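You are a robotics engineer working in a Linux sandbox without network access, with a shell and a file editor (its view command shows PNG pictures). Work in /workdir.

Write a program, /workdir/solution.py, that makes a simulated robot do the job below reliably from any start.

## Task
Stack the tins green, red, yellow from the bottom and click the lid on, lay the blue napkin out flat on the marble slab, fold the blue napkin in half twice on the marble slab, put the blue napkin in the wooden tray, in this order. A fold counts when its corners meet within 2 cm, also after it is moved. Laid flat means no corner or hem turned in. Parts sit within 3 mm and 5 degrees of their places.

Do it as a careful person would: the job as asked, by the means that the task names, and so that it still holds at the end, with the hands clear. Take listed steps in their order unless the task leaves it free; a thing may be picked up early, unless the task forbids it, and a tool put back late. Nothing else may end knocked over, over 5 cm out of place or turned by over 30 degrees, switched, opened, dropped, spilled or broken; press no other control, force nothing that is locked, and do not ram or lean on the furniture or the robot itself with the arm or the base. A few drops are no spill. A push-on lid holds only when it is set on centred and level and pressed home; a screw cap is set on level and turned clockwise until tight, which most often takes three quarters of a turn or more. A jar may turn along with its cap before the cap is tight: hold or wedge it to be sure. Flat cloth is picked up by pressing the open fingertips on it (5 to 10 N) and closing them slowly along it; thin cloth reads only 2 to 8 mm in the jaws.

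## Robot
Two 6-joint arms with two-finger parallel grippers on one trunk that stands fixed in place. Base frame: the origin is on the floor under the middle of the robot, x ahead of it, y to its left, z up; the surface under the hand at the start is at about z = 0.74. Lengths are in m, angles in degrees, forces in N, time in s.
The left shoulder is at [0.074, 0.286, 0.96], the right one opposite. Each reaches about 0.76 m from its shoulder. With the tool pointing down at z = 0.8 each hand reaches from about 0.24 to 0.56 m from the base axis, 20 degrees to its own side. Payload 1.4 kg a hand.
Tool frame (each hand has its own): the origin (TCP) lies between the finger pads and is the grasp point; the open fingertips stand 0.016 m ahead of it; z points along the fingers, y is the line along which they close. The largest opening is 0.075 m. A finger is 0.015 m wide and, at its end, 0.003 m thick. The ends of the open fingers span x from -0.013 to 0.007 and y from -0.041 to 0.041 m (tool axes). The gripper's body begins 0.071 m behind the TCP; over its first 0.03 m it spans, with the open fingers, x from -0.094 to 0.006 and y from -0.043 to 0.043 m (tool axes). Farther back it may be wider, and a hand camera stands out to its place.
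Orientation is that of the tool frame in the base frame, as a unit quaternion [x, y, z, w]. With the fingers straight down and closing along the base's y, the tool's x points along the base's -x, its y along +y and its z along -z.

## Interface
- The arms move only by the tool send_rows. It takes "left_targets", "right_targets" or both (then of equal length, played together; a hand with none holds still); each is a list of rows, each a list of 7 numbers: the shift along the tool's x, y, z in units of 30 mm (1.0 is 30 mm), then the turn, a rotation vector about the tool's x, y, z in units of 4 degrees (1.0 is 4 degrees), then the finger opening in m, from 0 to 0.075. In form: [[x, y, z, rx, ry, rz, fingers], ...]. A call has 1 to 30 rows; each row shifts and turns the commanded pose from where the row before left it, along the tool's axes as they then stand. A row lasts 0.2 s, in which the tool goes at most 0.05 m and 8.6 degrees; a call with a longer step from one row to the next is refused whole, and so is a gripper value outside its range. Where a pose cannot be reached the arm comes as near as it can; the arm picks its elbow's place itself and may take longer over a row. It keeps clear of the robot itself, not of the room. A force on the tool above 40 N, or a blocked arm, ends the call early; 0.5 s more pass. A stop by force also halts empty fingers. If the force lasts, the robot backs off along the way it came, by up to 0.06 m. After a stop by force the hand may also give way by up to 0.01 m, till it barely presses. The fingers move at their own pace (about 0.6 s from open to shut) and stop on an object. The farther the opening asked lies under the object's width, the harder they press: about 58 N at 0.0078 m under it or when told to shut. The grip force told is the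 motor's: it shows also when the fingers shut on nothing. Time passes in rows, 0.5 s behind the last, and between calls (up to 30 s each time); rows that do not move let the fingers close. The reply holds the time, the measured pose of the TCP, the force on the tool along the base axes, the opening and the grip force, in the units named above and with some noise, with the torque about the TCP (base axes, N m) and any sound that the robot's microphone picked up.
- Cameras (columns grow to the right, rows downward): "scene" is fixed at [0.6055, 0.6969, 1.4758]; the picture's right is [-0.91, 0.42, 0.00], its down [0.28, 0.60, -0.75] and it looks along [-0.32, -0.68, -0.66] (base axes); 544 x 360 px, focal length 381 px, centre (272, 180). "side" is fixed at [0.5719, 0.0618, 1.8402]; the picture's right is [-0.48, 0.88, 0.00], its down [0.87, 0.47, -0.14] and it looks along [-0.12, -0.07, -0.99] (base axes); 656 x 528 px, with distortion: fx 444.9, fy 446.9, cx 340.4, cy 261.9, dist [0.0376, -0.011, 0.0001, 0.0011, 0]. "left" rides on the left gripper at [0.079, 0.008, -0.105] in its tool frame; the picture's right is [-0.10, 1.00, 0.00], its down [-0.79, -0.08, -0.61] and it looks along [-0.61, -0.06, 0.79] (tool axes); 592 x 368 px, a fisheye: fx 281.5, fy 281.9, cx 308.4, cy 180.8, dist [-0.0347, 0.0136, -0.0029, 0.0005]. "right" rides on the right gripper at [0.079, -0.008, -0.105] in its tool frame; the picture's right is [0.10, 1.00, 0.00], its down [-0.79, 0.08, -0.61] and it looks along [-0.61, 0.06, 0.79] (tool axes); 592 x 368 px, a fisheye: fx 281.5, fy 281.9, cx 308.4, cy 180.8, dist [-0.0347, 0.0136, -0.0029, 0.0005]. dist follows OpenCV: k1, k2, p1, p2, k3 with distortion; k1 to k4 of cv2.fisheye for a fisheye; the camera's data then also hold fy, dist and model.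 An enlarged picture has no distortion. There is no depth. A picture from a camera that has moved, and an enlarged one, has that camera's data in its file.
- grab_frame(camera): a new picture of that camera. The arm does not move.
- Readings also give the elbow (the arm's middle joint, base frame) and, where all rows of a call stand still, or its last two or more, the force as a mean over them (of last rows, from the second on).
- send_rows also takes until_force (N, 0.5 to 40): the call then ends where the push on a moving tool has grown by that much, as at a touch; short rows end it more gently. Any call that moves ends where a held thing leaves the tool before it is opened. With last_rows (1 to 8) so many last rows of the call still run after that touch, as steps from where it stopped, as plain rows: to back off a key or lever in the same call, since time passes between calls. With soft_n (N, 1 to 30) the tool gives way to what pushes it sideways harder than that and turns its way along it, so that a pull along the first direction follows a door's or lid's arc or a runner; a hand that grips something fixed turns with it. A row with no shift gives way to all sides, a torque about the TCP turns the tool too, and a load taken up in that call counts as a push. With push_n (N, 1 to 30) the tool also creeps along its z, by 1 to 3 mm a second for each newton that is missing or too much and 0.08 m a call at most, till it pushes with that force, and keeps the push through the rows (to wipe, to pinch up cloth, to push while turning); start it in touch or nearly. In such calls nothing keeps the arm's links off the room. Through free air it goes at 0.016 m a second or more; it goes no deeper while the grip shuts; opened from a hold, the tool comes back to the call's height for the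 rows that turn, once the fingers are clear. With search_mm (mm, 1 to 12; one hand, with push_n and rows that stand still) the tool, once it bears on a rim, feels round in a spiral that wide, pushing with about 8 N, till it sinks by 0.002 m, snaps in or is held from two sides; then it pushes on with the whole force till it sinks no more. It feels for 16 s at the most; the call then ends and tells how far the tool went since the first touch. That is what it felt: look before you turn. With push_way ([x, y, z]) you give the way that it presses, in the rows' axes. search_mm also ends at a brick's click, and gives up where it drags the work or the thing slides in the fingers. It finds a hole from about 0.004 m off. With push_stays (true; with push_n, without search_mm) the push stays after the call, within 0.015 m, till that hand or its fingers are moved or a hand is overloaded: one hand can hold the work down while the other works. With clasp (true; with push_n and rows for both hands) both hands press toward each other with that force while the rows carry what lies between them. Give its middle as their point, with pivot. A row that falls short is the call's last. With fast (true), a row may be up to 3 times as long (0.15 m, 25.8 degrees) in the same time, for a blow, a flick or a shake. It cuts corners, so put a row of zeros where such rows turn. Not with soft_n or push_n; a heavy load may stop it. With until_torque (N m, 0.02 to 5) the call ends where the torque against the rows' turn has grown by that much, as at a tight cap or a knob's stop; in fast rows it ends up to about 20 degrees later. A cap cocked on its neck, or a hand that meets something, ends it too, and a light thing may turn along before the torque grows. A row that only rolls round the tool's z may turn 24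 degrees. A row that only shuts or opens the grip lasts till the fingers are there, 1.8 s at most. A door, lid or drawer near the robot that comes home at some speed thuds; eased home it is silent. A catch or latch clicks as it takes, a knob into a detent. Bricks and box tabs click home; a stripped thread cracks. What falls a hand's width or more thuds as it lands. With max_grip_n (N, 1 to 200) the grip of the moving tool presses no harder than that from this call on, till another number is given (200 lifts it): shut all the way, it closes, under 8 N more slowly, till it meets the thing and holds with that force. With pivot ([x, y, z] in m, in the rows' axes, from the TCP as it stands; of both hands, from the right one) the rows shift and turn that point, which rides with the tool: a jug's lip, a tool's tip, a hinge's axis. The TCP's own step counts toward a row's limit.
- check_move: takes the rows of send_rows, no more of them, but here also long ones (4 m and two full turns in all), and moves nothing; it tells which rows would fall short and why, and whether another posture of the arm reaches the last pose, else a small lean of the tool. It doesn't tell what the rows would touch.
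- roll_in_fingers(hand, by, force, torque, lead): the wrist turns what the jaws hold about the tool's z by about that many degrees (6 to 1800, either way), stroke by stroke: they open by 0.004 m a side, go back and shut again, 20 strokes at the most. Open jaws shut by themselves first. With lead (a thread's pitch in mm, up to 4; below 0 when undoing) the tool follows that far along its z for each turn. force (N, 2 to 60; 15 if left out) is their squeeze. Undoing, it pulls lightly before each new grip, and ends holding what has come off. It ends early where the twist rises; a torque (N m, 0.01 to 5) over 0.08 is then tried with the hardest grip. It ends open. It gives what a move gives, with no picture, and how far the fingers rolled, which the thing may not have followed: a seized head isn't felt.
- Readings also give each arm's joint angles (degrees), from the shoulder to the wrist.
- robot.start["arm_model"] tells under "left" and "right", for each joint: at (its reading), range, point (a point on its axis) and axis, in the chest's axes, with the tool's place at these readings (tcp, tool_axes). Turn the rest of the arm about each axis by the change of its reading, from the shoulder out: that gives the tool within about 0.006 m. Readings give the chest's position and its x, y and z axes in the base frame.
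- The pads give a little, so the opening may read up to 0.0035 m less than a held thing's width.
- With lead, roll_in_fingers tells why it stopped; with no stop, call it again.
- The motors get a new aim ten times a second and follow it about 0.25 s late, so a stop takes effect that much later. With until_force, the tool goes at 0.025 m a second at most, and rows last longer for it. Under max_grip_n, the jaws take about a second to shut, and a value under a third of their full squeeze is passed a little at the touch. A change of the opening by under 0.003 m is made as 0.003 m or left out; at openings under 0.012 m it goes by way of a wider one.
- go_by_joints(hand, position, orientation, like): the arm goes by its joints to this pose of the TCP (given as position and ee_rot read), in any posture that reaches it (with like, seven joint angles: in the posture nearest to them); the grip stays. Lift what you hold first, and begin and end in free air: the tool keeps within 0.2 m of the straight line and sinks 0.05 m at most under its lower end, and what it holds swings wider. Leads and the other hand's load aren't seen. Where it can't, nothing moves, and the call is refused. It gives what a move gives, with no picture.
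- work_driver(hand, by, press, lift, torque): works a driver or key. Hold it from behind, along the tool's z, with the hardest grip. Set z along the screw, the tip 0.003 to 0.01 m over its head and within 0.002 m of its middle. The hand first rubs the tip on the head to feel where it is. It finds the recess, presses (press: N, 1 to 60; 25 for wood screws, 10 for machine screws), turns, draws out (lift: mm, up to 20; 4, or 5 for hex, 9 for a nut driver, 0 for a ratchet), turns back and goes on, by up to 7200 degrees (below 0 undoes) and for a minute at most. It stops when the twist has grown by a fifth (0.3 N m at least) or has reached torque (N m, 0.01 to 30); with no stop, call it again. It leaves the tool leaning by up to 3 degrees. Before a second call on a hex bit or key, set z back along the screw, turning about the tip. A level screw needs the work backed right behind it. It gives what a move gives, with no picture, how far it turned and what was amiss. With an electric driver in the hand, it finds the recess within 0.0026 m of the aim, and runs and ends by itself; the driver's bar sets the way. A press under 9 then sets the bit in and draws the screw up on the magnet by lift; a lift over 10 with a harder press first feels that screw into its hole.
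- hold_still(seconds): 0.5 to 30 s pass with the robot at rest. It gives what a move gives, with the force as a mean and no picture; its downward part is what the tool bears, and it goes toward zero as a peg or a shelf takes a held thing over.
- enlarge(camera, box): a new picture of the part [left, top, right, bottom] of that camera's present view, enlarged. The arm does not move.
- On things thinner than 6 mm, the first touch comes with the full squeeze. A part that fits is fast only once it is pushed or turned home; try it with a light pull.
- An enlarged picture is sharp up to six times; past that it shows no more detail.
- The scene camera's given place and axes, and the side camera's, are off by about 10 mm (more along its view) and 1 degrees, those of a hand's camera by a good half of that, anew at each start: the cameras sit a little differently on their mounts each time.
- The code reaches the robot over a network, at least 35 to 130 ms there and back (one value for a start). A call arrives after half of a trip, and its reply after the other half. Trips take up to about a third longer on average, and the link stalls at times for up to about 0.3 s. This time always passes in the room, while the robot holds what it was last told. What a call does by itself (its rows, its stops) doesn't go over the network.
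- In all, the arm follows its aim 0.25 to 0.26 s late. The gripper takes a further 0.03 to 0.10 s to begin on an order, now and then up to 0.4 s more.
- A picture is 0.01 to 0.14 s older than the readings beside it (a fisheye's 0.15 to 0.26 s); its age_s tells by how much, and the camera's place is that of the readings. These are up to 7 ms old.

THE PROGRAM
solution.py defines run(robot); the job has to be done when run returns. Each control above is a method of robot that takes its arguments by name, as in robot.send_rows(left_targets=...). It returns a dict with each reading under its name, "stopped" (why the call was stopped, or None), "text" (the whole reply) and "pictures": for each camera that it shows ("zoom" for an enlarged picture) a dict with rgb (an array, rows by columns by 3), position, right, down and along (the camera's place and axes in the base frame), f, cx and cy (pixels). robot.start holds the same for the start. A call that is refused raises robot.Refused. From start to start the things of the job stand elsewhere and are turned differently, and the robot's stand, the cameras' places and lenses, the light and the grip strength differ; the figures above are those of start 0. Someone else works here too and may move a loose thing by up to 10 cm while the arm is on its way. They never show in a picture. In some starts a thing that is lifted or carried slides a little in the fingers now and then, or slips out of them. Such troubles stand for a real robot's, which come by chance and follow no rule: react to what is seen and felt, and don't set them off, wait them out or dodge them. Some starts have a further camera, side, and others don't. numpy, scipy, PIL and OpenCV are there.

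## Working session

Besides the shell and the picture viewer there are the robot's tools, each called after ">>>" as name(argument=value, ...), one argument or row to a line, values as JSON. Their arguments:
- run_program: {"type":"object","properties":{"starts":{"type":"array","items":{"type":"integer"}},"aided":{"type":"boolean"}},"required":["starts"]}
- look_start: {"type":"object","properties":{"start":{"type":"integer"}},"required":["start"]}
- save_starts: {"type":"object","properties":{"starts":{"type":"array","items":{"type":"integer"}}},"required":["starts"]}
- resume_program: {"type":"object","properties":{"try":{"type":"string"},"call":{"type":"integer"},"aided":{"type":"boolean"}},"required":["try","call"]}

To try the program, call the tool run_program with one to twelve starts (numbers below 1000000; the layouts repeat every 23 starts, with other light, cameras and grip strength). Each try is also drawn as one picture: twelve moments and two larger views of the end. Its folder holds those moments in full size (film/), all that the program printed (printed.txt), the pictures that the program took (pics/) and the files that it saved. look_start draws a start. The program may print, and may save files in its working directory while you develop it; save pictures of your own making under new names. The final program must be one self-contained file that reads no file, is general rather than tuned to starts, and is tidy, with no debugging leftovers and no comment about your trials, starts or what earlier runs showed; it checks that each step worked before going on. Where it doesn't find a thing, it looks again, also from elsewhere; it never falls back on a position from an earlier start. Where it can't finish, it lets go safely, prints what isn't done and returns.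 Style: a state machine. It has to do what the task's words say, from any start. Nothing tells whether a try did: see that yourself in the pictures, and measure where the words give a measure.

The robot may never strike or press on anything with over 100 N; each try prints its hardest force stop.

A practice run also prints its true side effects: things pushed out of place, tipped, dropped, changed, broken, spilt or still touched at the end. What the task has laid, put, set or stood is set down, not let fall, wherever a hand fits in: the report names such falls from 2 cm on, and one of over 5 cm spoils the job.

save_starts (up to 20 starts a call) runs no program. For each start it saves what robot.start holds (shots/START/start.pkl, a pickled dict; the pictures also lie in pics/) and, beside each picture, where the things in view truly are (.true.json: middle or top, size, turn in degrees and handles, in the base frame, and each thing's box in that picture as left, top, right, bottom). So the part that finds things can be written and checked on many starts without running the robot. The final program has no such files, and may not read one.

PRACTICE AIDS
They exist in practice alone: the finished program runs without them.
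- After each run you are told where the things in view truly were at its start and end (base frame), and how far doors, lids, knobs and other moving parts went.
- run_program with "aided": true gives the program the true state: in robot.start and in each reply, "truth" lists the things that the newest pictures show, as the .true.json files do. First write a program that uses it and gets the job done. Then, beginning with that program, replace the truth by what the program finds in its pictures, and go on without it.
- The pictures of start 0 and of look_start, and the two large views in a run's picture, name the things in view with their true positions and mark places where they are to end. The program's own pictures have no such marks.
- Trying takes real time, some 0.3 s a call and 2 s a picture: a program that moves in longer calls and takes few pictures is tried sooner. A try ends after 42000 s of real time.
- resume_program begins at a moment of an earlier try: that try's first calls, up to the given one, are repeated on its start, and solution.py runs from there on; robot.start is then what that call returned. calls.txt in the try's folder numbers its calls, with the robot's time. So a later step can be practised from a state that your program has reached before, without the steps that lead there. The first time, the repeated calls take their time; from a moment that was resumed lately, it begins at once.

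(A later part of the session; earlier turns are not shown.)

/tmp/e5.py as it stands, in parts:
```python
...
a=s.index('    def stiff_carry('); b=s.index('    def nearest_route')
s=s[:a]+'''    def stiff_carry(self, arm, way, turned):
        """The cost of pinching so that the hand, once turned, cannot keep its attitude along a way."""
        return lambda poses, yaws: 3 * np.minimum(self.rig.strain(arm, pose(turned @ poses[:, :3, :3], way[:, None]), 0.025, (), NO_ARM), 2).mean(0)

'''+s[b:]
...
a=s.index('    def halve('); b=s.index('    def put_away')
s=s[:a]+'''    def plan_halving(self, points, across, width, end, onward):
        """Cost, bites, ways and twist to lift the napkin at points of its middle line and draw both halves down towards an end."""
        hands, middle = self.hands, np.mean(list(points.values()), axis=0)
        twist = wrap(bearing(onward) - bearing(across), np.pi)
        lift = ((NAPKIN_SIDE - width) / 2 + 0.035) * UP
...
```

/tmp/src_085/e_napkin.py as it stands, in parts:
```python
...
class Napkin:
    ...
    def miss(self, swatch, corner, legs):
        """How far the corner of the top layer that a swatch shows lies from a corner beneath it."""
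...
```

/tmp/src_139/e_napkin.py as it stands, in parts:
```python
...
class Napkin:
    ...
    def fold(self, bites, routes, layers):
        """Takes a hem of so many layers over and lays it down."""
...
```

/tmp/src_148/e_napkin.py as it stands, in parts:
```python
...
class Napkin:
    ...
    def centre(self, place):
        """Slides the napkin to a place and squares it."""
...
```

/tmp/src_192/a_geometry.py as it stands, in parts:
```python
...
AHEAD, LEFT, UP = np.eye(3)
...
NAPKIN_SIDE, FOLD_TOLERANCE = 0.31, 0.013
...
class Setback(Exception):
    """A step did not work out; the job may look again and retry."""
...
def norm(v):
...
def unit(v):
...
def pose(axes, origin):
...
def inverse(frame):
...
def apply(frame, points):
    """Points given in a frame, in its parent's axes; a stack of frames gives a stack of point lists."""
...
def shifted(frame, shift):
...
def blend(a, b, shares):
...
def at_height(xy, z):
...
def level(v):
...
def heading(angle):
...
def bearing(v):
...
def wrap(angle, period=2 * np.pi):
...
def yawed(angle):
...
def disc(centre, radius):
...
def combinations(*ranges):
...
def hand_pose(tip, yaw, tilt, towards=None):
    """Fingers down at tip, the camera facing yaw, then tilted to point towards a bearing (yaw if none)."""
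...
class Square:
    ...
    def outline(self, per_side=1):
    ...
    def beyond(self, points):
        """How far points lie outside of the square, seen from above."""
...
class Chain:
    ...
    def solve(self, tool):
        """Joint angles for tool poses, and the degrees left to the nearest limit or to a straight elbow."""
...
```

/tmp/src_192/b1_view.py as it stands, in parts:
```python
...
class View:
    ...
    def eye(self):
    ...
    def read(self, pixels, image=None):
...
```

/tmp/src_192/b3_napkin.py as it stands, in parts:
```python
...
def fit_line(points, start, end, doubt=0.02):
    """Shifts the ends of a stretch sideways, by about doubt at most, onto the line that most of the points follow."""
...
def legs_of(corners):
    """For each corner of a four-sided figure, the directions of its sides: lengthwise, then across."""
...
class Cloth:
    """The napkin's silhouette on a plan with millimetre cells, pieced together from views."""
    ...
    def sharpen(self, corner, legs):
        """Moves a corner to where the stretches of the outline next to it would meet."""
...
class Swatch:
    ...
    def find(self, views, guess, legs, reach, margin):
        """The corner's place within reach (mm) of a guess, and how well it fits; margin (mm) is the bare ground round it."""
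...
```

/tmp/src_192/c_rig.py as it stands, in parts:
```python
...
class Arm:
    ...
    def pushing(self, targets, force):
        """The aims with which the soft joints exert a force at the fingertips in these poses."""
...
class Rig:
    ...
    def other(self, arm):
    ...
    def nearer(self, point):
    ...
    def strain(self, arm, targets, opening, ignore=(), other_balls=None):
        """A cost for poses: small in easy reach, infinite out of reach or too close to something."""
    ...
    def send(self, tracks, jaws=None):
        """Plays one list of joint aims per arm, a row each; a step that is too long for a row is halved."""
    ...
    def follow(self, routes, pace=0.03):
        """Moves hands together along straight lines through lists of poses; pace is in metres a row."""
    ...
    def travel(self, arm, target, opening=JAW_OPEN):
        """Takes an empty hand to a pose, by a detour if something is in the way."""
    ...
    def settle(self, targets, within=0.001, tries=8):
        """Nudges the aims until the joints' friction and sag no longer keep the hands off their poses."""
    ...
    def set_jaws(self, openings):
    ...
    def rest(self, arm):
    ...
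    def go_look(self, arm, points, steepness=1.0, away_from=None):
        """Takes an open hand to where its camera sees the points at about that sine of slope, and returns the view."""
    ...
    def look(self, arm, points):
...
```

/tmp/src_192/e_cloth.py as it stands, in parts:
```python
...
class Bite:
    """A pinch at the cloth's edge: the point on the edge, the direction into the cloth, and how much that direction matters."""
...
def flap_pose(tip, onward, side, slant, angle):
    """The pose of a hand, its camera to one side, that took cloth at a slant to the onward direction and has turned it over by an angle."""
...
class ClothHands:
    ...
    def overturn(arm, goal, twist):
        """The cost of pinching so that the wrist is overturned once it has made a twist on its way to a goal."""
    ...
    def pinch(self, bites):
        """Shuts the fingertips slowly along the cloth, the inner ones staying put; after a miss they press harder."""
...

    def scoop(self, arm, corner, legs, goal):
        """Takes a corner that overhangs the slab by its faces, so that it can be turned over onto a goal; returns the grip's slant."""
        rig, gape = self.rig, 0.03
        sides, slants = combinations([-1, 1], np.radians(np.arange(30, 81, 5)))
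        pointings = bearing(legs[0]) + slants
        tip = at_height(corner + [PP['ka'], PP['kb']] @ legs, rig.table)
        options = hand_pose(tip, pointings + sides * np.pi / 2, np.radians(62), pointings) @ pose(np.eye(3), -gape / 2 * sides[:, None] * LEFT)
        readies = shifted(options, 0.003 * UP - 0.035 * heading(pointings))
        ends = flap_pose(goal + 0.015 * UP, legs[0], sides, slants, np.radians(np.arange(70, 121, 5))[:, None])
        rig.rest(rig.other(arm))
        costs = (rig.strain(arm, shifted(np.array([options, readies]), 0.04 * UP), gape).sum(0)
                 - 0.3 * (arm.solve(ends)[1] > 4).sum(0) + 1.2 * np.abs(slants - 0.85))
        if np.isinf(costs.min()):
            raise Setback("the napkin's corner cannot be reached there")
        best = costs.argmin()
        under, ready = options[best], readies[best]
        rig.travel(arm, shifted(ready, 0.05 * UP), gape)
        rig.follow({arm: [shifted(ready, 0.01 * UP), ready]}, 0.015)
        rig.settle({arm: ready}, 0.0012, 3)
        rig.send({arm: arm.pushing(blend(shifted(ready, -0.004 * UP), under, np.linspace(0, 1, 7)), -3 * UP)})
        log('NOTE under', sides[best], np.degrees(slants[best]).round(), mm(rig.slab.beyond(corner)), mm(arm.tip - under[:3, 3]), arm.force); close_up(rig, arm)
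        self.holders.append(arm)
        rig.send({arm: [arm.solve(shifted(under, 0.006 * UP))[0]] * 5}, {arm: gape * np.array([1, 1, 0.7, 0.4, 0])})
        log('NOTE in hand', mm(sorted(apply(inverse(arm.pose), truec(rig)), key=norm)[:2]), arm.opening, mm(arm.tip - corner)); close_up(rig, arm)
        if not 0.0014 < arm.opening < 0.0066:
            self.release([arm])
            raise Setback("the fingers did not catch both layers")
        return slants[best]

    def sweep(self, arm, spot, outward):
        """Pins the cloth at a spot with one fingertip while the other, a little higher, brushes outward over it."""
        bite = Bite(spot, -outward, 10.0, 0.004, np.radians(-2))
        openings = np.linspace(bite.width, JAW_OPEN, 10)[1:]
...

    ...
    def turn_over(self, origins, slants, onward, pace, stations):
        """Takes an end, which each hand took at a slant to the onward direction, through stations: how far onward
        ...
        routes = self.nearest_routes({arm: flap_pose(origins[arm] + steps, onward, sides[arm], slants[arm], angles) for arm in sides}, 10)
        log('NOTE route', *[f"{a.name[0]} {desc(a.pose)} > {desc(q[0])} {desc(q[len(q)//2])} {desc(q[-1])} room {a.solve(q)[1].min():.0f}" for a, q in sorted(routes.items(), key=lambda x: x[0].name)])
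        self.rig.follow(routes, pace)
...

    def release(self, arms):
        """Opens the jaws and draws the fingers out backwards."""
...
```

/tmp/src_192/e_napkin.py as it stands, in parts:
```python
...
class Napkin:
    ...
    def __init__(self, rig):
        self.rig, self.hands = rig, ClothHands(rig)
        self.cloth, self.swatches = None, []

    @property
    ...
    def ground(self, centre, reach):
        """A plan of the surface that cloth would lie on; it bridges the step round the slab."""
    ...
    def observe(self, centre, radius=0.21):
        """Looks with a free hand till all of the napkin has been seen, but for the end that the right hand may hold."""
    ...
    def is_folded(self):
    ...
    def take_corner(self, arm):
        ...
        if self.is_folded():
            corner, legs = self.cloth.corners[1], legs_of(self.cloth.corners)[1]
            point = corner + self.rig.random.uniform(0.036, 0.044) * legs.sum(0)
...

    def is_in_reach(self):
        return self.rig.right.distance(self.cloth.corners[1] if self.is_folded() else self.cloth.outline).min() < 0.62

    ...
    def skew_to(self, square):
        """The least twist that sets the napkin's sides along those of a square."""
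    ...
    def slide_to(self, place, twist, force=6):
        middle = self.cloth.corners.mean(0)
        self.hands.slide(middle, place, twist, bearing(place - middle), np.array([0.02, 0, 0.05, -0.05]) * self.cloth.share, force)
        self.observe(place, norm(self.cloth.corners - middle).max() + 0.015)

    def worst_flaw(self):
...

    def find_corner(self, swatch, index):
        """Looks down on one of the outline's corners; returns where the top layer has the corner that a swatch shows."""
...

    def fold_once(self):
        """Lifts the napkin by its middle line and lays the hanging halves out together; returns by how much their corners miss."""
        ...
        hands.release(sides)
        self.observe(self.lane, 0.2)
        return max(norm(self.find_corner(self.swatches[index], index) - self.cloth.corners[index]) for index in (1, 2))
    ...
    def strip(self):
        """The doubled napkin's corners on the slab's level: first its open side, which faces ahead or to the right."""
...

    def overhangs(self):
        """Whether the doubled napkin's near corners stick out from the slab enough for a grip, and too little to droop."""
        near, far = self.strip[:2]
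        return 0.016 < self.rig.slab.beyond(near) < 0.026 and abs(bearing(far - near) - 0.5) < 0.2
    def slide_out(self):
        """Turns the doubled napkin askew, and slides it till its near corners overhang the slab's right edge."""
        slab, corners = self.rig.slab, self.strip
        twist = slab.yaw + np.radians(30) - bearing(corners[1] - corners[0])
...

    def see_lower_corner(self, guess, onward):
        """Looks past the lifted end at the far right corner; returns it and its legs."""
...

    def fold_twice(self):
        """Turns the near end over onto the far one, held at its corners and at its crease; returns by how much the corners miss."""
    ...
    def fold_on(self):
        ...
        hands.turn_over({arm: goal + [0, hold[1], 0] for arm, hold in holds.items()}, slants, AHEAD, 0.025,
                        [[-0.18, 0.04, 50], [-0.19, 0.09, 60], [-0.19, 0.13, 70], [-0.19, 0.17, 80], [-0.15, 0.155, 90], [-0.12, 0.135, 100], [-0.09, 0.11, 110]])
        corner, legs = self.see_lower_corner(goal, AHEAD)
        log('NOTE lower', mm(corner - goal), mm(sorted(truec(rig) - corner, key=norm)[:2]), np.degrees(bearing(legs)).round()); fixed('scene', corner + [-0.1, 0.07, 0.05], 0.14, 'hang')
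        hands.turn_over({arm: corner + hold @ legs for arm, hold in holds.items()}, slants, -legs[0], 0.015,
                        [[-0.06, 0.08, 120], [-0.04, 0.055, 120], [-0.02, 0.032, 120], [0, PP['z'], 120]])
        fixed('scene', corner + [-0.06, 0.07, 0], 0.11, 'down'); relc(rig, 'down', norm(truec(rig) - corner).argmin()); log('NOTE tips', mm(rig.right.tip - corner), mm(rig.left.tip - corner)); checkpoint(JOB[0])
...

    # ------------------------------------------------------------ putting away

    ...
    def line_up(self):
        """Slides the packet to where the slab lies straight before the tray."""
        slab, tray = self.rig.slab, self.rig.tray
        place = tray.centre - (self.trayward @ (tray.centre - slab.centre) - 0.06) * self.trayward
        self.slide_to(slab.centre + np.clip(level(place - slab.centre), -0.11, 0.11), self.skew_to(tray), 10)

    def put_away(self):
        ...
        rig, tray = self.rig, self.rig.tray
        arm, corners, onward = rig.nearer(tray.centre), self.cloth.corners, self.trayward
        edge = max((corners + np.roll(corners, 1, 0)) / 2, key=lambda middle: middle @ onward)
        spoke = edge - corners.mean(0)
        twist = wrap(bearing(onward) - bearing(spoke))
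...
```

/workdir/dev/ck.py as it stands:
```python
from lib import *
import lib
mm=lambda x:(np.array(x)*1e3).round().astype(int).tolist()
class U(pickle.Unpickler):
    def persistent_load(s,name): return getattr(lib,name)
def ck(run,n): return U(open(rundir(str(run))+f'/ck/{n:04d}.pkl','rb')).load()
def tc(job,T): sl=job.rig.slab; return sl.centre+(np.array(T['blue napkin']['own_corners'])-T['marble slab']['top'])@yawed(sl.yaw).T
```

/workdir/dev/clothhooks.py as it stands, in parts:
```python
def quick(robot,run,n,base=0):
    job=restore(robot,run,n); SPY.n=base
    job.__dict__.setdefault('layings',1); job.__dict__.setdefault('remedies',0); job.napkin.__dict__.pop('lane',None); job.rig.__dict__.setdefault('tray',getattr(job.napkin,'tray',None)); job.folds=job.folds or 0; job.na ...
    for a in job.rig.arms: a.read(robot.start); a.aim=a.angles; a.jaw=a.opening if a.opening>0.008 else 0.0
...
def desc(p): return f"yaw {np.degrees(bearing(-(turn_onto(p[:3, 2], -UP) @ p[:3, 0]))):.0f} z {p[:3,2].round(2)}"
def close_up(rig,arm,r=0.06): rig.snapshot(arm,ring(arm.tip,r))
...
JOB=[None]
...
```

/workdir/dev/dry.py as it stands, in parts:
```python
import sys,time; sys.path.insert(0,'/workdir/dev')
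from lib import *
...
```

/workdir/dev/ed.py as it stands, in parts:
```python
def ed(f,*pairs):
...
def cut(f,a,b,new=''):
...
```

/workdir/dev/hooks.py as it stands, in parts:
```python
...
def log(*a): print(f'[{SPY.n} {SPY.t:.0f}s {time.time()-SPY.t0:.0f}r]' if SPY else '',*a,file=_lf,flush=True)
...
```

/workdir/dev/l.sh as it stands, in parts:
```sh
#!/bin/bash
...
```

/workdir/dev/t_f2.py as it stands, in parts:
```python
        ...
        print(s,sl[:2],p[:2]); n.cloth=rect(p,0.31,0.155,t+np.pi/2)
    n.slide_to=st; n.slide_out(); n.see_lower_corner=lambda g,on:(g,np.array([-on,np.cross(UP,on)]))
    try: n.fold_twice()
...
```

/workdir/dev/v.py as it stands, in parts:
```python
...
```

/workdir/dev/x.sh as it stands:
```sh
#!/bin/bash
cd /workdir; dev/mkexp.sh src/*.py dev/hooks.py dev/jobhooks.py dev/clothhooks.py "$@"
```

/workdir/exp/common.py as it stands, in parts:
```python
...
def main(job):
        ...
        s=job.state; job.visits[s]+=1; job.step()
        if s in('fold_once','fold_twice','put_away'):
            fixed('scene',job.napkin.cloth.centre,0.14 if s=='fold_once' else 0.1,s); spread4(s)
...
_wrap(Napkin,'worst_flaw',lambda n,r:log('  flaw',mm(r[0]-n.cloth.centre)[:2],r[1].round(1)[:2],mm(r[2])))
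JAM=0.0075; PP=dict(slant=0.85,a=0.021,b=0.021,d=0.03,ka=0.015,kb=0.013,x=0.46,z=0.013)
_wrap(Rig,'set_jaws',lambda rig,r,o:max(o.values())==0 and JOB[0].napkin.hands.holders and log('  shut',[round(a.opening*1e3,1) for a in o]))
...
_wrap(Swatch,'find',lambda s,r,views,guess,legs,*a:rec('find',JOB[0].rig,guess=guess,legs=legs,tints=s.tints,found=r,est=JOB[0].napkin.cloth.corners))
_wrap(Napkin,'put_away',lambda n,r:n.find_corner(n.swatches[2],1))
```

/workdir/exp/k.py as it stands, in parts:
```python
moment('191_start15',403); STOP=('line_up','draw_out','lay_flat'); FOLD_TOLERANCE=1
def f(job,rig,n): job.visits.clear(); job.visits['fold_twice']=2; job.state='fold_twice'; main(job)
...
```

```bash
cd /workdir && cat src/a_geometry.py | sed -n 140,185p; cd dev; cat > /tmp/e.py <<'EOF'
import sys; sys.path.insert(0,'/workdir/dev')
from ed import *
cut('src/e_cloth.py','    def scoop(','    def sweep(','''    def scoop(self, arm, corner, legs, goal):
        """Takes a corner that overhangs the slab by its faces, so that it can be turned over ahead onto a goal; returns the grip's slant."""
        rig, gape = self.rig, 0.03
        sides, slants = combinations([-1, 1], np.radians(np.arange(20, 71, 5)))
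        pointings = bearing(legs[0]) + slants
        grips = hand_pose(corner + PP['bite'] * legs.sum(0) + 0.005 * UP, pointings + sides * np.pi / 2, np.radians(62), pointings)
        unders = pose(grips[:, :3, :3], at_height(corner + 0.014 * legs.sum(0), rig.table)) @ pose(np.eye(3), -gape / 2 * sides[:, None] * LEFT)
        readies = shifted(unders, 0.003 * UP - 0.035 * heading(pointings))
        ends = flap_pose(goal + 0.015 * UP, AHEAD, sides, slants, np.radians(np.arange(70, 121, 5))[:, None])
        rig.rest(rig.other(arm))
        costs = (rig.strain(arm, shifted(np.array([unders, readies]), 0.04 * UP), gape).sum(0)
                 - 0.3 * (arm.solve(ends)[1] > 4).sum(0) + 1.2 * np.abs(slants - 0.8))
        if np.isinf(costs.min()):
            raise Setback("the napkin's corner cannot be reached there")
        best = costs.argmin()
        ready, under, grip = readies[best], unders[best], grips[best]
        rig.travel(arm, shifted(ready, 0.05 * UP), gape)
        rig.follow({arm: [shifted(ready, 0.01 * UP), ready]}, 0.015)
        rig.settle({arm: ready}, 0.0012, 3)
        rig.send({arm: arm.pushing(blend(shifted(ready, -0.004 * UP), under, np.linspace(0, 1, 7)), -3 * UP)})
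        log('NOTE under', sides[best], np.degrees(slants[best]).round(), costs.min().round(1), mm(rig.slab.beyond(corner)), mm(arm.tip - under[:3, 3]), arm.force); close_up(rig, arm)
        self.holders.append(arm)
        rig.send({arm: [arm.solve(grip)[0]] * 2}, {arm: gape * np.array([0.7, 0.45])})
        rig.settle({arm: grip}, 0.0012, 3)
        rig.set_jaws({arm: 0.0})
        log('NOTE in hand', mm(sorted(apply(inverse(arm.pose), truec(rig)), key=norm)[:2]), arm.opening, mm(arm.tip - corner)); close_up(rig, arm)
        if not 0.0014 < arm.opening < 0.0066:
            self.release([arm])
            raise Setback("the fingers did not catch both layers")
        return slants[best]

''')
for f in ('exp/common.py','dev/kin.py'):
    ed(f,'ka=0.015,kb=0.013','bite=0.0115')
EOF
python3 /tmp/e.py; time python3 t_f2.py 0 1 4 5 7 9 10 11 13 16 17 18 | cut -c1-230
```

```text
    return np.concatenate([ring(centre, radius), ring(centre, 0.6 * radius, 8), ring(centre, 0.25 * radius, 4)])


def combinations(*ranges):
    return [axis.ravel() for axis in np.meshgrid(*ranges, indexing="ij")]


def hand_pose(tip, yaw, tilt, towards=None):
    """Fingers down at tip, the camera facing yaw, then tilted to point towards a bearing (yaw if none)."""
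    axis = np.cross(heading(yaw if towards is None else towards), UP)
    return pose(turn(axis * np.asarray(tilt)[..., None]) @ yawed(yaw) @ FINGERS_DOWN, tip)


@dataclass
class Square:
    """A level square, given by the middle of its top."""
    centre: np.ndarray
    yaw: float
    side: float

    def outward(self, index):
        return heading(self.yaw + np.asarray(index) * np.pi / 2)

    def outline(self, per_side=1):
        sides, shares = combinations(np.arange(4), np.linspace(-1, 1, per_side, endpoint=False))
        return self.centre + self.side / 2 * (self.outward(sides) + shares[:, None] * self.outward(sides + 1))

    def beyond(self, points):
        """How far points lie outside of the square, seen from above."""
        return np.abs((points - self.centre) @ self.outward([0, 1]).T).max(-1) - self.side / 2


# ---------------------------------------------------------------- arm kinematics

class Chain:
    """One arm up to the point between its fingertips: a turret, three parallel hinges, a yaw and a roll."""

    def __init__(self, model, chest):
        used = [i for i, axis in enumerate(model["axis"]) if norm(axis) > 0.5]
        self.home = np.radians(model["at"])[used]
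        self.limits = np.radians(model["range"])[used]
        self.points = apply(chest, model["point"])[used]
        self.axes = unit(np.array(model["axis"])[used] @ chest[:3, :3].T)
        tool_axes = turn(rotvec_of(np.array(model["tool_axes"]).T))
        self.tool = chest @ pose(tool_axes, model["tcp"] + TIP_AHEAD * tool_axes[:, 2])
        self.foot = self.points[0]
0 [ 0.46 -0.06] [ 0.4555 -0.1244]
    -1 45.0 -3.3 24 [-2, -4, -12] [ 0.  -0.9  0. ]
    l -109/[ 0. -0.] > -96/[-0.4 -0.1] -86/[-0.4 -0.6] -82/[-0.3 -0.7] room 12 r -15/[0.2 0.9] > -34/[-0.   0.8] -78/[0.  0.8] -93/[-0.1  0.7] room 34
    l -82/[-0.3 -0.7] > -83/[-0.2 -0.7] -83/[-0.2 -0.7] -83/[-0.2 -0.7] room 42 r -93/[-0.1  0.7] > -92/[-0.   0.7] -91/[-0.1  0.5] -91/[-0.1  0.5] room 27
1 [ 0.41 -0.01] [ 0.4555 -0.0744]
    -1 45.0 -3.3 24 [-2, -4, -11] [ 0.  -0.8  1.3]
    l -109/[ 0. -0.] > -92/[-0.4 -0.3] -84/[-0.4 -0.7] -81/[-0.2 -0.8] room 32 r -15/[0.2 0.9] > -56/[-0.2  0.7] -84/[-0.1  0.8] -93/[-0.1  0.7] room 22
    l -81/[-0.2 -0.8] > -83/[-0.2 -0.7] -83/[-0.2 -0.7] -83/[-0.2 -0.7] room 44 r -93/[-0.1  0.7] > -92/[-0.   0.7] -91/[-0.1  0.5] -91/[-0.1  0.5] room 19
4 [0.36 0.14] [0.4555 0.0756]
    1 35.0 -0.8 24 [-12, -9, -22] [-0.1  0.3  0.5]
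    l -109/[ 0. -0.] > -95/[-0.2 -0.3] -83/[-0.2 -0.8] -87/[-0.1 -0.8] room 26 r 155/[0.4 0.8] > 138/[-0.   0.9] 95/[0.1 0.8] 80/[-0.   0.7] room 24
    l -87/[-0.1 -0.8] > -82/[-0.2 -0.8] -83/[-0.2 -0.7] -83/[-0.2 -0.7] room 33 r 80/[-0.   0.7] > 82/[0.  0.6] 82/[0.  0.6] 82/[0.  0.6] room 57
5 [0.41 0.19] [0.4555 0.1256]
    1 45.0 -1.9 24 [-11, -11, -22] [-0.1 -1.1  0.3]
    l -109/[ 0.1 -0. ] > -95/[-0.2 -0.3] -83/[-0.2 -0.8] -87/[-0.1 -0.8] room 14 r 165/[0.2 0.9] > 138/[-0.   0.9] 108/[0.1 0.8] 80/[0.  0.8] room 32
    l -87/[-0.1 -0.8] > -82/[-0.2 -0.8] -83/[-0.2 -0.7] -83/[-0.2 -0.7] room 24 r 80/[0.  0.8] > 81/[0.  0.7] 88/[-0.   0.7] 82/[0.  0.6] room 50
7 [0.46 0.29] [0.4555 0.2256]
    1 50.0 -2.0 24 [-11, -14, -27] [-0.3 -0.2 -0.5]
    l -109/[ 0.1 -0. ] > -81/[-0.1 -0.4] -82/[ 0.  -0.5] -80/[-0.  -0.7] room 11 r 170/[0.2 0.9] > 137/[0.  0.9] 110/[0.1 0.9] 79/[0.  0.8] room 48
    l -80/[-0.  -0.7] > -83/[-0.2 -0.7] -83/[-0.2 -0.7] -83/[-0.2 -0.7] room 11 r 79/[0.  0.8] > 81/[0.  0.8] 81/[0.  0.7] 81/[0.  0.7] room 26
9 [ 0.36 -0.06] [ 0.4555 -0.1244]
    -1 45.0 -3.3 24 [-2, -4, -12] [ 0.4 -1.  -0.3]
    l -109/[ 0. -0.] > -96/[-0.4 -0.1] -86/[-0.4 -0.6] -82/[-0.3 -0.7] room 12 r -15/[0.2 0.9] > -34/[-0.   0.8] -78/[0.  0.8] -93/[-0.1  0.7] room 34
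    l -82/[-0.3 -0.7] > -83/[-0.2 -0.7] -83/[-0.2 -0.7] -83/[-0.2 -0.7] room 42 r -93/[-0.1  0.7] > -92/[-0.   0.7] -91/[-0.1  0.5] -91/[-0.1  0.5] room 27
10 [0.41 0.29] [0.4555 0.2256]
    1 50.0 -2.0 24 [-11, -14, -27] [-0.4  0.4  0.1]
    l -109/[ 0.1 -0. ] > -81/[-0.1 -0.4] -82/[ 0.  -0.5] -80/[-0.  -0.7] room 11 r 170/[0.2 0.9] > 137/[0.  0.9] 110/[0.1 0.9] 79/[0.  0.8] room 48
    l -80/[-0.  -0.7] > -76/[-0.1 -0.7] -76/[-0.1 -0.7] -76/[-0.1 -0.7] room 17 r 79/[0.  0.8] > 81/[0.  0.8] 81/[0.  0.7] 81/[0.  0.7] room 26
11 [0.36 0.24] [0.4555 0.1756]
    1 45.0 -2.2 24 [-11, -13, -25] [ 0.1 -0.1  0.2]
    l -109/[ 0.1 -0. ] > -88/[-0.2 -0.4] -89/[-0.  -0.7] -80/[ 0.  -0.8] room 15 r 165/[0.2 0.9] > 138/[-0.   0.9] 108/[0.1 0.8] 80/[0.  0.8] room 41
    l -80/[ 0.  -0.8] > -75/[-0.1 -0.8] -76/[-0.1 -0.7] -76/[-0.1 -0.7] room 23 r 80/[0.  0.8] > 81/[0.  0.7] 88/[-0.   0.7] 82/[0.  0.6] room 35
13 [0.46 0.04] [ 0.4555 -0.0244]
    -1 45.0 -3.3 24 [-2, -4, -11] [-0.2 -1.3 -0.2]
    l -109/[ 0. -0.] > -92/[-0.4 -0.3] -77/[-0.3 -0.8] -81/[-0.2 -0.8] room 31 r -15/[0.2 0.9] > -56/[-0.2  0.7] -84/[-0.1  0.8] -93/[-0.1  0.7] room 10
    l -81/[-0.2 -0.8] > -83/[-0.2 -0.7] -83/[-0.2 -0.7] -83/[-0.2 -0.7] room 43 r -93/[-0.1  0.7] > -97/[-0.2  0.7] -94/[-0.3  0.5] -94/[-0.3  0.5] room 12
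16 [ 0.51 -0.01] [ 0.5055 -0.0744]
    -1 45.0 -3.0 24 [-3, -4, -13] [-0.3 -0.6 -0.5]
    l -109/[ 0. -0.] > -92/[-0.4 -0.3] -84/[-0.4 -0.7] -81/[-0.2 -0.8] room 21 r -15/[0.2 0.9] > -56/[-0.2  0.7] -84/[-0.1  0.8] -93/[-0.1  0.7] room 23
    l -81/[-0.2 -0.8] > -82/[-0.2 -0.8] -76/[-0.1 -0.7] -76/[-0.1 -0.7] room 36 r -93/[-0.1  0.7] > -92/[-0.   0.7] -91/[-0.1  0.5] -91/[-0.1  0.5] room 20
17 [ 0.51 -0.11] [ 0.5055 -0.1744]
    -1 45.0 -2.4 24 [-3, -4, -13] [-0.3  0.3  0.3]
    l -109/[-0.1 -0.3] > -85/[-0.4 -0.4] -86/[-0.4 -0.6] -82/[-0.3 -0.7] room 21 r -15/[0.2 0.9] > -34/[-0.   0.8] -91/[-0.   0.8] -100/[0.  0.7] room 23
    l -82/[-0.3 -0.7] > -83/[-0.2 -0.7] -83/[-0.2 -0.7] -76/[-0.1 -0.7] room 12 r -100/[0.  0.7] > -91/[-0.1  0.6] -91/[-0.1  0.5] -91/[-0.1  0.5] room 34
18 [0.36 0.04] [ 0.4555 -0.0244]
    -1 45.0 -3.3 24 [-2, -4, -11] [ 0.6  0.5 -0.8]
    l -109/[ 0. -0.] > -92/[-0.4 -0.3] -79/[-0.4 -0.7] -81/[-0.2 -0.8] room 30 r -15/[0.2 0.9] > -56/[-0.2  0.7] -84/[-0.1  0.8] -93/[-0.1  0.7] room 10
    l -81/[-0.2 -0.8] > -83/[-0.2 -0.7] -83/[-0.2 -0.7] -83/[-0.2 -0.7] room 43 r -93/[-0.1  0.7] > -97/[-0.2  0.7] -94/[-0.3  0.5] -94/[-0.3  0.5] room 12
real	0m12.617s
user	0m12.213s
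sys	0m0.395s
```

```bash
cd /workdir && cat > /tmp/e.py <<'EOF'
import sys; sys.path.insert(0,'/workdir/dev')
from ed import *
cut('src/e_napkin.py','    def see_lower_corner(','    def fold_twice(','''    def see_lower_corner(self, guess):
        """Looks from the left hand, past the lifted end, at the far right corner; returns it and its legs."""
        middle = guess + 0.06 * LEFT
        cloth = Cloth(self.ground(middle, 0.12), [self.rig.look(self.rig.left, disc(middle, 0.2))])
        corner = cloth.outline[(cloth.outline @ (AHEAD - LEFT)).argmax()]
        start, end = fit_line(cloth.outline[cloth.inward[:, 0] < -0.8], corner, corner + 0.12 * LEFT)
        legs = unit([np.cross(UP, end - start), end - start])
        return cloth.sharpen(corner, legs), legs

''')
ed('src/e_napkin.py',"[-0.19, 0.17, 80], [-0.15, 0.155, 90], [-0.12, 0.135, 100], [-0.09, 0.11, 110]])","[-0.19, 0.17, 80]])",
"self.see_lower_corner(goal, AHEAD)","self.see_lower_corner(goal)",
"[[-0.06, 0.08, 120],","[[-0.15, 0.155, 90], [-0.12, 0.135, 100], [-0.09, 0.11, 110], [-0.06, 0.08, 120],")
ed('dev/t_f2.py',"lambda g,on:(g,np.array([-on,np.cross(UP,on)]))","lambda g:(g,np.array([-AHEAD,LEFT]))")
EOF
python3 /tmp/e.py; dev/x.sh exp/common.py exp/k.py
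```

```text
(no output)
```

>>> resume_program(
  try="191_start15",
  call=403,
  aided=true,
)

```text
start 15: the program ran to its end; ended at 642 s after 40 calls; force stops 0; side effects: none; picture: runs/193_start15/film.png
truly, at the start (base frame, m): green tiffin tin middle [0.295, 0.54, 0.763], turned -90.0 degrees; red tiffin tin middle [0.307, 0.056, 0.763], turned -113.0 degrees; yellow tiffin tin middle [0.277, 0.66, 0.763], turned 119.0 degrees; tiffin lid middle [0.272, -0.083, 0.754], turned 131.0 degrees; blue napkin middle [0.556, 0.024, 0.76], its own corners [[0.559, 0.053, 0.741], [0.631, -0.002, 0.742], [0.59, 0.061, 0.778], [0.464, 0.024, 0.741]], 21% lying open; marble slab top [0.41, 0.29, 0.75], turned -90.0 degrees; lunch tray top [0.468, 0.6, 0.745], turned -89.0 degrees; wooden tray middle [0.468, 0.6, 0.751], turned -89.0 degrees
truly, at the end (base frame, m): green tiffin tin middle [0.295, 0.54, 0.763], turned -90.0 degrees; red tiffin tin middle [0.295, 0.541, 0.803], turned -43.0 degrees; yellow tiffin tin middle [0.295, 0.542, 0.843], turned 121.0 degrees; tiffin lid middle [0.295, 0.542, 0.874], turned -148.0 degrees; blue napkin middle [0.406, 0.263, 0.753], its own corners [[0.489, 0.202, 0.751], [0.487, 0.197, 0.751], [0.495, 0.197, 0.752], [0.485, 0.199, 0.758]], 26% lying open; marble slab top [0.41, 0.29, 0.75], turned -90.0 degrees; lunch tray top [0.468, 0.6, 0.745], turned -89.0 degrees
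```

```bash
cd /workdir && dev/l.sh 193 40 230; cd dev; python3 v.py 193 400 450 5 320
```

```text
[410 597s 8r] NOTE under 1 50.0 -2.3 18 [7, -9, 0] [-1.5 -4.8  3.7]
[417 602s 20r]   shut [1.8]
[417 602s 20r] NOTE in hand [[-3, -1, -11], [-1, -2, -16]] 0.0018 [2, 16, 5]
[424 614s 52r]   drawn [('left', 1.8, [20, -8, 2], 'yaw -110 z [ 0.06 -0.02 -1.  ]')]
[424 614s 52r] NOTE holds [[21, 133], [10, 13]]
[426 615s 57r] CK
[426 615s 58r] NOTE route l yaw -110 z [ 0.06 -0.02 -1.  ] > yaw -90 z [ 0.02 -0.35 -0.94] yaw -85 z [ 0.17 -0.52 -0.84] yaw -86 z [ 0.21 -0.52 -0.83] room 12 r yaw 171 z [ 0.14  0.87 -0.47] > yaw 137 z [ 0.01  0.87 -0.49] yaw 108
[429 619s 74r] NOTE lower [14, 21, 0] [[-2, 3, 1], [2, 9, 1]] [-177.   93.]
[431 619s 76r] NOTE route l yaw -86 z [ 0.19 -0.51 -0.84] > yaw -80 z [ 0.09 -0.53 -0.84] yaw -74 z [-0.1  -0.69 -0.71] yaw -74 z [-0.1  -0.69 -0.71] room 13 r yaw 109 z [ 0.12  0.85 -0.51] > yaw 100 z [ 0.08  0.84 -0.53] yaw 97 z
[433 625s 93r] REL down [[3, 5, 1], [0, 0, 1], [-23, -4, 29], [-24, 3, 27]] max3 39 max2 28 ref [487, 200] top 29
[433 625s 93r] NOTE tips [-4, 15, 21] [-29, 134, 10]
[433 625s 93r]   release at [1.8, 1.8]
[442 642s 115r]   seen fold_on 2 share 0.27 hem [0.163] open 0.26
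[442 642s 115r]   RESULT fold_twice 0.0
[442 642s 115r] STATE -> line_up
[443 642s 115r] SPREAD fold_twice [5, 8, 9, 8, 8, 12] [[489, 202, 1], [487, 197, 1], [495, 197, 2], [485, 199, 8]] top 18
[443 642s 115r] END
9
```

View /workdir/view/v.png

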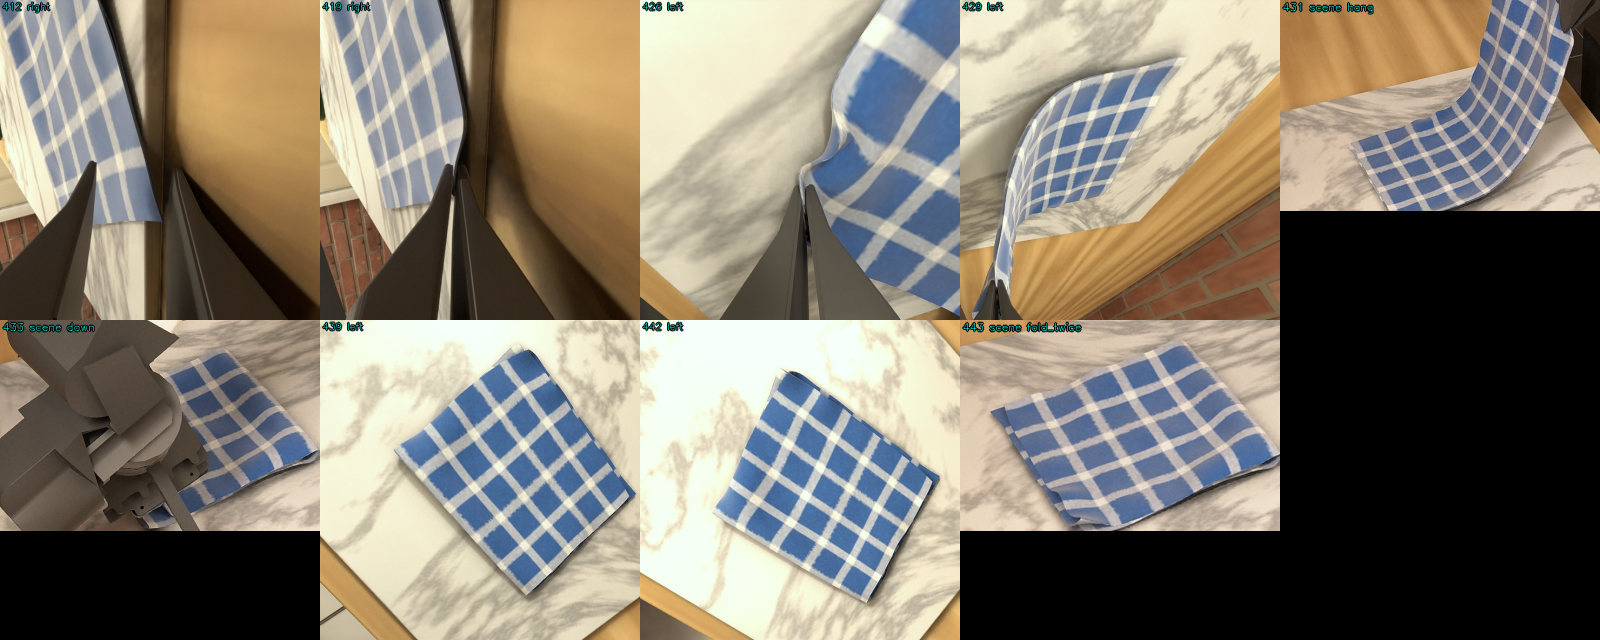

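```bash
cd /workdir && grep "NOTE route" runs/193*/log.txt | tail -1 | cut -c150-; cd dev; python3 -c "
from ck import *
mm=lambda x:(np.array(x)*1e3).round().astype(int).tolist()
for n in (426,433):
    j,T=ck('193_start15',n); a=j.rig.right; c=tc(j,T)
    print(mm(apply(inverse(a.pose),c)), a.pose.round(3), np.degrees(a.angles).round(1), np.degrees(a.aim).round(1),np.degrees(a.play).round(2), a.force)
"; tail -22 ../runs/193*/calls.txt | cut -c1-150
```

```text
 room 13 r yaw 109 z [ 0.12  0.85 -0.51] > yaw 100 z [ 0.08  0.84 -0.53] yaw 97 z [ 0.08  0.69 -0.72] yaw 97 z [ 0.08  0.69 -0.72] room 25
[[235, -75, 171], [234, -72, 166], [-1, -2, -16], [-3, -2, -10]] [[ 0.987 -0.076  0.139  0.359]
 [-0.158 -0.461  0.873  0.105]
 [-0.003 -0.884 -0.467  0.755]
 [ 0.     0.     0.     1.   ]] [  48.2   50.3  132.3  -62.3   60.  -105. ] [  48.7   50.7  133.3  -63.    60.2 -104.7] [-0.15 -0.03 -0.04 -0.05  0.15  0.  ] [ 0.41  0.18 -0.45]
[[18, -16, 15], [21, -13, 11], [2, 5, -14], [-2, 6, -8]] [[ 0.15  -0.984  0.094  0.47 ]
 [-0.719 -0.044  0.693  0.207]
 [-0.678 -0.172 -0.715  0.772]
 [ 0.     0.     0.     1.   ]] [ 46.9  69.2  49.2  21.4  64.4 -39.8] [ 47.1  69.2  50.6  21.   64.1 -39.7] [-0.15 -0.03 -0.04 -0.05  0.15  0.  ] [-13.3 -12.2   2.5]
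422 610.5 s send_rows
423 611.5 s send_rows
424 613.5 s send_rows
425 614.6 s hold_still
426 614.7 s enlarge
427 618.2 s send_rows
428 619.3 s hold_still
429 619.4 s enlarge
430 619.5 s grab_frame
431 619.6 s enlarge
432 624.9 s send_rows
433 625.0 s enlarge
434 626.8 s send_rows
435 629.6 s send_rows
436 635.0 s send_rows
437 638.3 s send_rows
438 639.4 s hold_still
439 639.5 s enlarge
440 640.9 s send_rows
441 642.0 s hold_still
442 642.0 s enlarge
443 642.4 s enlarge
```

```bash
cd /workdir && cat > /tmp/e.py <<'EOF'
import sys; sys.path.insert(0,'/workdir/dev')
from ed import *
cut('src/e_napkin.py','    def find_corner(','    def fold_once(','''    def find_corner(self, swatch, corner, legs):
        """Looks down on a corner of the outline; returns where the top layer has the corner that a swatch shows, and how well that fits."""
        rig, guess = self.rig, corner + 0.004 * UP
        arm = rig.nearer(guess)
        rig.rest(rig.other(arm))
        view = rig.go_look(arm, disc(guess + 0.02 * legs.sum(0), 0.08))
        found, fit = swatch.find([view], guess + 0.005 * legs.sum(0), legs, 15, 0)
        return at_height(found if fit > 0.5 else guess, corner[2])

''')
cut('src/e_napkin.py','        self.observe(self.lane, 0.2)','    def overhangs(','''        self.spine = -AHEAD
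        self.observe(self.lane, 0.2)
        corners = self.cloth.corners
        return max(norm(self.find_corner(self.swatches[i], corners[i], legs_of(corners)[i]) - corners[i]) for i in (1, 2))

    @property
    def folded(self):
        """The folded napkin's corners on the slab's level, anticlockwise, ending with those of its last fold."""
        corners = at_height(self.cloth.corners, self.rig.slab.centre[2])
        return np.roll(corners, -np.argmax(unit(np.roll(corners, -1, 0) - corners) @ np.cross(self.spine, UP)), 0)

''')
cut('src/e_napkin.py','    def see_lower_corner(','    # ------------------------------------------------------------ putting','''    def see_lower_corner(self, guess):
        """Looks from the left hand, past the lifted end, at the far right corner; returns it and its legs."""
        middle = guess + [0.06, 0.06, 0]
        cloth = Cloth(self.ground(middle, 0.12), [self.rig.look(self.rig.left, disc(middle, 0.2))])
        front = cloth.outline[:, 0] > cloth.outline[:, 0].max() - 0.04
        corner = max(cloth.outline[front], key=lambda point: point @ (AHEAD - LEFT))
        start, end = fit_line(cloth.outline[front & (cloth.inward[:, 0] < -0.8)], corner, corner + 0.12 * LEFT)
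        legs = unit([np.cross(UP, end - start), end - start])
        return cloth.sharpen(corner, legs), legs

    def fold_twice(self):
        """Turns the near end over onto the far one, held at its corners and at its crease; returns by how much the corners miss."""
        rig, hands, slab = self.rig, self.hands, self.rig.slab
        near, far, _, crease_end = corners = self.folded
        (onward, leftward), _, _, (crease, _) = legs_of(corners)
        goal = np.r_[max(PP['x'], slab.centre[0]), slab.centre[1] - 0.125, slab.centre[2]]
        slants = {rig.right: hands.scoop(rig.right, near, legs_of(corners)[0], goal), rig.left: -PP['slant']}
        inward = yawed(slants[rig.left]) @ crease
        hands.pinch({rig.left: Bite(crease_end + PP['a'] * crease - PP['b'] * leftward - PP['d'] * inward, inward, 20.0, PP['d'],
                                    np.radians((3, 1.5, 4.5)[hands.misses % 3]), hands.overturn(rig.left, goal + 0.14 * LEFT, 1.0))})
        holds = {arm: level(arm.tip - near) @ np.linalg.pinv([onward, leftward]) for arm in rig.arms}
        log('NOTE holds', mm(list(holds.values()))); close_up(rig, rig.left)
        hands.turn_over({arm: goal + [0, hold[1], 0] for arm, hold in holds.items()}, slants, AHEAD, 0.025,
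                        [[-0.18, 0.04, 50], [-0.19, 0.09, 60], [-0.19, 0.13, 70], [-0.19, 0.175, 80],
                         [-0.15, 0.17, 90], [-0.115, 0.15, 100], [-0.09, 0.125, 110], [-0.07, 0.1, 115]])
        corner, legs = self.see_lower_corner(goal)
        log('NOTE lower', mm(corner - goal), mm(sorted(truec(rig) - corner, key=norm)[:2]), np.degrees(bearing(legs)).round()); fixed('scene', corner + [-0.1, 0.07, 0.05], 0.14, 'hang')
        hands.turn_over({arm: corner + hold @ legs for arm, hold in holds.items()}, slants, -legs[0], 0.015,
                        [[-0.06, 0.08, 120], [-0.04, 0.05, 120], [-0.022, 0.028, 120], [-0.008, PP['z'], 120]])
        fixed('scene', corner + [-0.06, 0.07, 0], 0.11, 'down'); log('NOTE down', mm(truec(rig) - corner), 'tips', mm(rig.right.tip - corner), mm(rig.left.tip - corner), desc(rig.right.pose)); checkpoint(JOB[0])
        hands.release(rig.arms)
        self.spine = legs[0]
        self.observe(corner + NAPKIN_SIDE / 4 * legs.sum(0), 0.13)
        return norm(self.find_corner(self.swatches[0], self.folded[0], legs_of(self.folded)[0]) - [corner, self.folded[0]]).max()

''')
ed('src/e_napkin.py',"self.strip[:2]","self.folded[:2]","self.rig.slab, self.strip","self.rig.slab, self.folded",
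"self.cloth, self.swatches = None, []","self.cloth, self.swatches = None, []\n        self.spine = -AHEAD",
"* self.cloth.share, force)\n","* self.cloth.share, force)\n        self.spine = yawed(twist) @ self.spine\n",
"self.cloth.corners[1], legs_of(self.cloth.corners)[1]","self.folded[0], legs_of(self.folded)[0]",
"self.cloth.corners[1] if self.is_folded()","self.folded[0] if self.is_folded()",
'''"""Slides the packet to where the slab lies straight before the tray."""
        slab, tray = self.rig.slab, self.rig.tray
''','''"""Slides the packet to where the slab lies straight before the tray, and turns its last fold that way."""
        slab, tray, corners = self.rig.slab, self.rig.tray, self.folded
        twist = wrap(bearing(self.trayward) - bearing(corners[2:].mean(0) - corners.mean(0)))
''',"self.skew_to(tray), 10)","twist, 10)",
'''rig.nearer(tray.centre), self.cloth.corners, self.trayward
        edge = max((corners + np.roll(corners, 1, 0)) / 2, key=lambda middle: middle @ onward)
''','''rig.nearer(tray.centre), self.folded, self.trayward
        edge = corners[2:].mean(0)
''')
s=open('/workdir/src/e_cloth.py').read(); i=s.index("        log('NOTE route'"); j=s.index('\n',i); open('/workdir/src/e_cloth.py','w').write(s[:i]+s[j+1:])
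ed('exp/common.py',"n.find_corner(n.swatches[2],1)","n.find_corner(n.swatches[0],n.folded[0],legs_of(n.folded)[0])","z=0.013","z=0.01","if s in('fold_once','fold_twice','put_away'):","if s in('fold_once','fold_twice','line_up','put_away'):")
ed('dev/clothhooks.py',"job.folds=job.folds or 0;","job.folds=job.folds or 0; job.napkin.__dict__.setdefault('spine',heading(2.6));")
ed('exp/k.py',"STOP=('line_up','draw_out','lay_flat')","STOP=('draw_out','lay_flat')")
EOF
python3 /tmp/e.py; dev/x.sh exp/common.py exp/k.py
```

```text
(no output)
```

>>> resume_program(
  try="191_start15",
  call=403,
  aided=true,
)

```text
start 15: the program ran to its end; ended at 607 s after 14 calls; force stops 1, the hardest at 40 N; side effects: none; picture: runs/194_start15/film.png
truly, at the start (base frame, m): green tiffin tin middle [0.295, 0.54, 0.763], turned -90.0 degrees; red tiffin tin middle [0.307, 0.056, 0.763], turned -113.0 degrees; yellow tiffin tin middle [0.277, 0.66, 0.763], turned 119.0 degrees; tiffin lid middle [0.272, -0.083, 0.754], turned 131.0 degrees; blue napkin middle [0.556, 0.024, 0.76], its own corners [[0.559, 0.053, 0.741], [0.631, -0.002, 0.742], [0.59, 0.061, 0.778], [0.464, 0.024, 0.741]], 21% lying open; marble slab top [0.41, 0.29, 0.75], turned -90.0 degrees; lunch tray top [0.468, 0.6, 0.745], turned -89.0 degrees; wooden tray middle [0.468, 0.6, 0.751], turned -89.0 degrees
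truly, at the end (base frame, m): green tiffin tin middle [0.295, 0.54, 0.763], turned -90.0 degrees; red tiffin tin middle [0.295, 0.541, 0.803], turned -43.0 degrees; yellow tiffin tin middle [0.295, 0.542, 0.843], turned 121.0 degrees; tiffin lid middle [0.295, 0.542, 0.874], turned -148.0 degrees; blue napkin middle [0.451, 0.231, 0.752], its own corners [[0.621, 0.251, 0.741], [0.62, 0.245, 0.741], [0.355, 0.087, 0.752], [0.354, 0.092, 0.751]], 49% lying open; marble slab top [0.41, 0.29, 0.75], turned -90.0 degrees; lunch tray top [0.468, 0.6, 0.745], turned -89.0 degrees
```

```bash
cd /workdir && dev/l.sh 194 40 200; cd dev; python3 v.py 194 427 550 5 320
```

```text
[410 597s 9r]   REPLY send_rows stopped in row 7 (right hand): the force on the tool passed its limit at 40 N (the readings are from after the stop); the commanded pose is now the measured one ['stopp
[411 598s 10r] SETBACK fold_twice Setback('stopped in row 7 (right hand): the force on the tool passed its limit at 40 N (the readings are from after the stop); the commanded pose is now the measured 
[411 598s 10r] STATE -> find_napkin
[413 598s 11r] SPREAD fold_twice [6, 5] [[621, 251, -9], [620, 245, -9], [355, 87, 2], [354, 92, 1]] top 12
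[417 607s 19r]   seen search 1 share 0.51 hem [0.16] open 0.49
[417 607s 19r] STATE -> fold_twice
[417 607s 19r] END
0Traceback (most recent call last):
  File "/workdir/dev/v.py", line 7, in <module>
    vs=list({d['n']:d for d in vs}.values())[-16:]; print(len(vs)); save('v',montage([label(u8(d['v'].rgb),f"{d['n']} {d['tag']}") for d in vs],cols,sz,sz))
                                                                    ~~~~^^^^^^^^^^^^^^^^^^^^^^^^^^^^^^^^^^^^^^^^^^^^^^^^^^^^^^^^^^^^^^^^^^^^^^^^^^^^^^^^^^^^
  File "/workdir/dev/mont.py", line 13, in save
    def save(n,im): cv2.imwrite(f'/workdir/view/{n}.png',im[...,::-1] if im.ndim==3 else im)
                    ~~~~~~~~~~~^^^^^^^^^^^^^^^^^^^^^^^^^^^^^^^^^^^^^^^^^^^^^^^^^^^^^^^^^^^^^
cv2.error: OpenCV(4.12.0) /io/opencv/modules/imgcodecs/src/loadsave.cpp:1146: error: (-215:Assertion failed) !_img.empty() in function 'imwrite'
```

View /workdir/view/v.png

```text
The path /workdir/view/v.png does not exist. Please provide a valid path.
```

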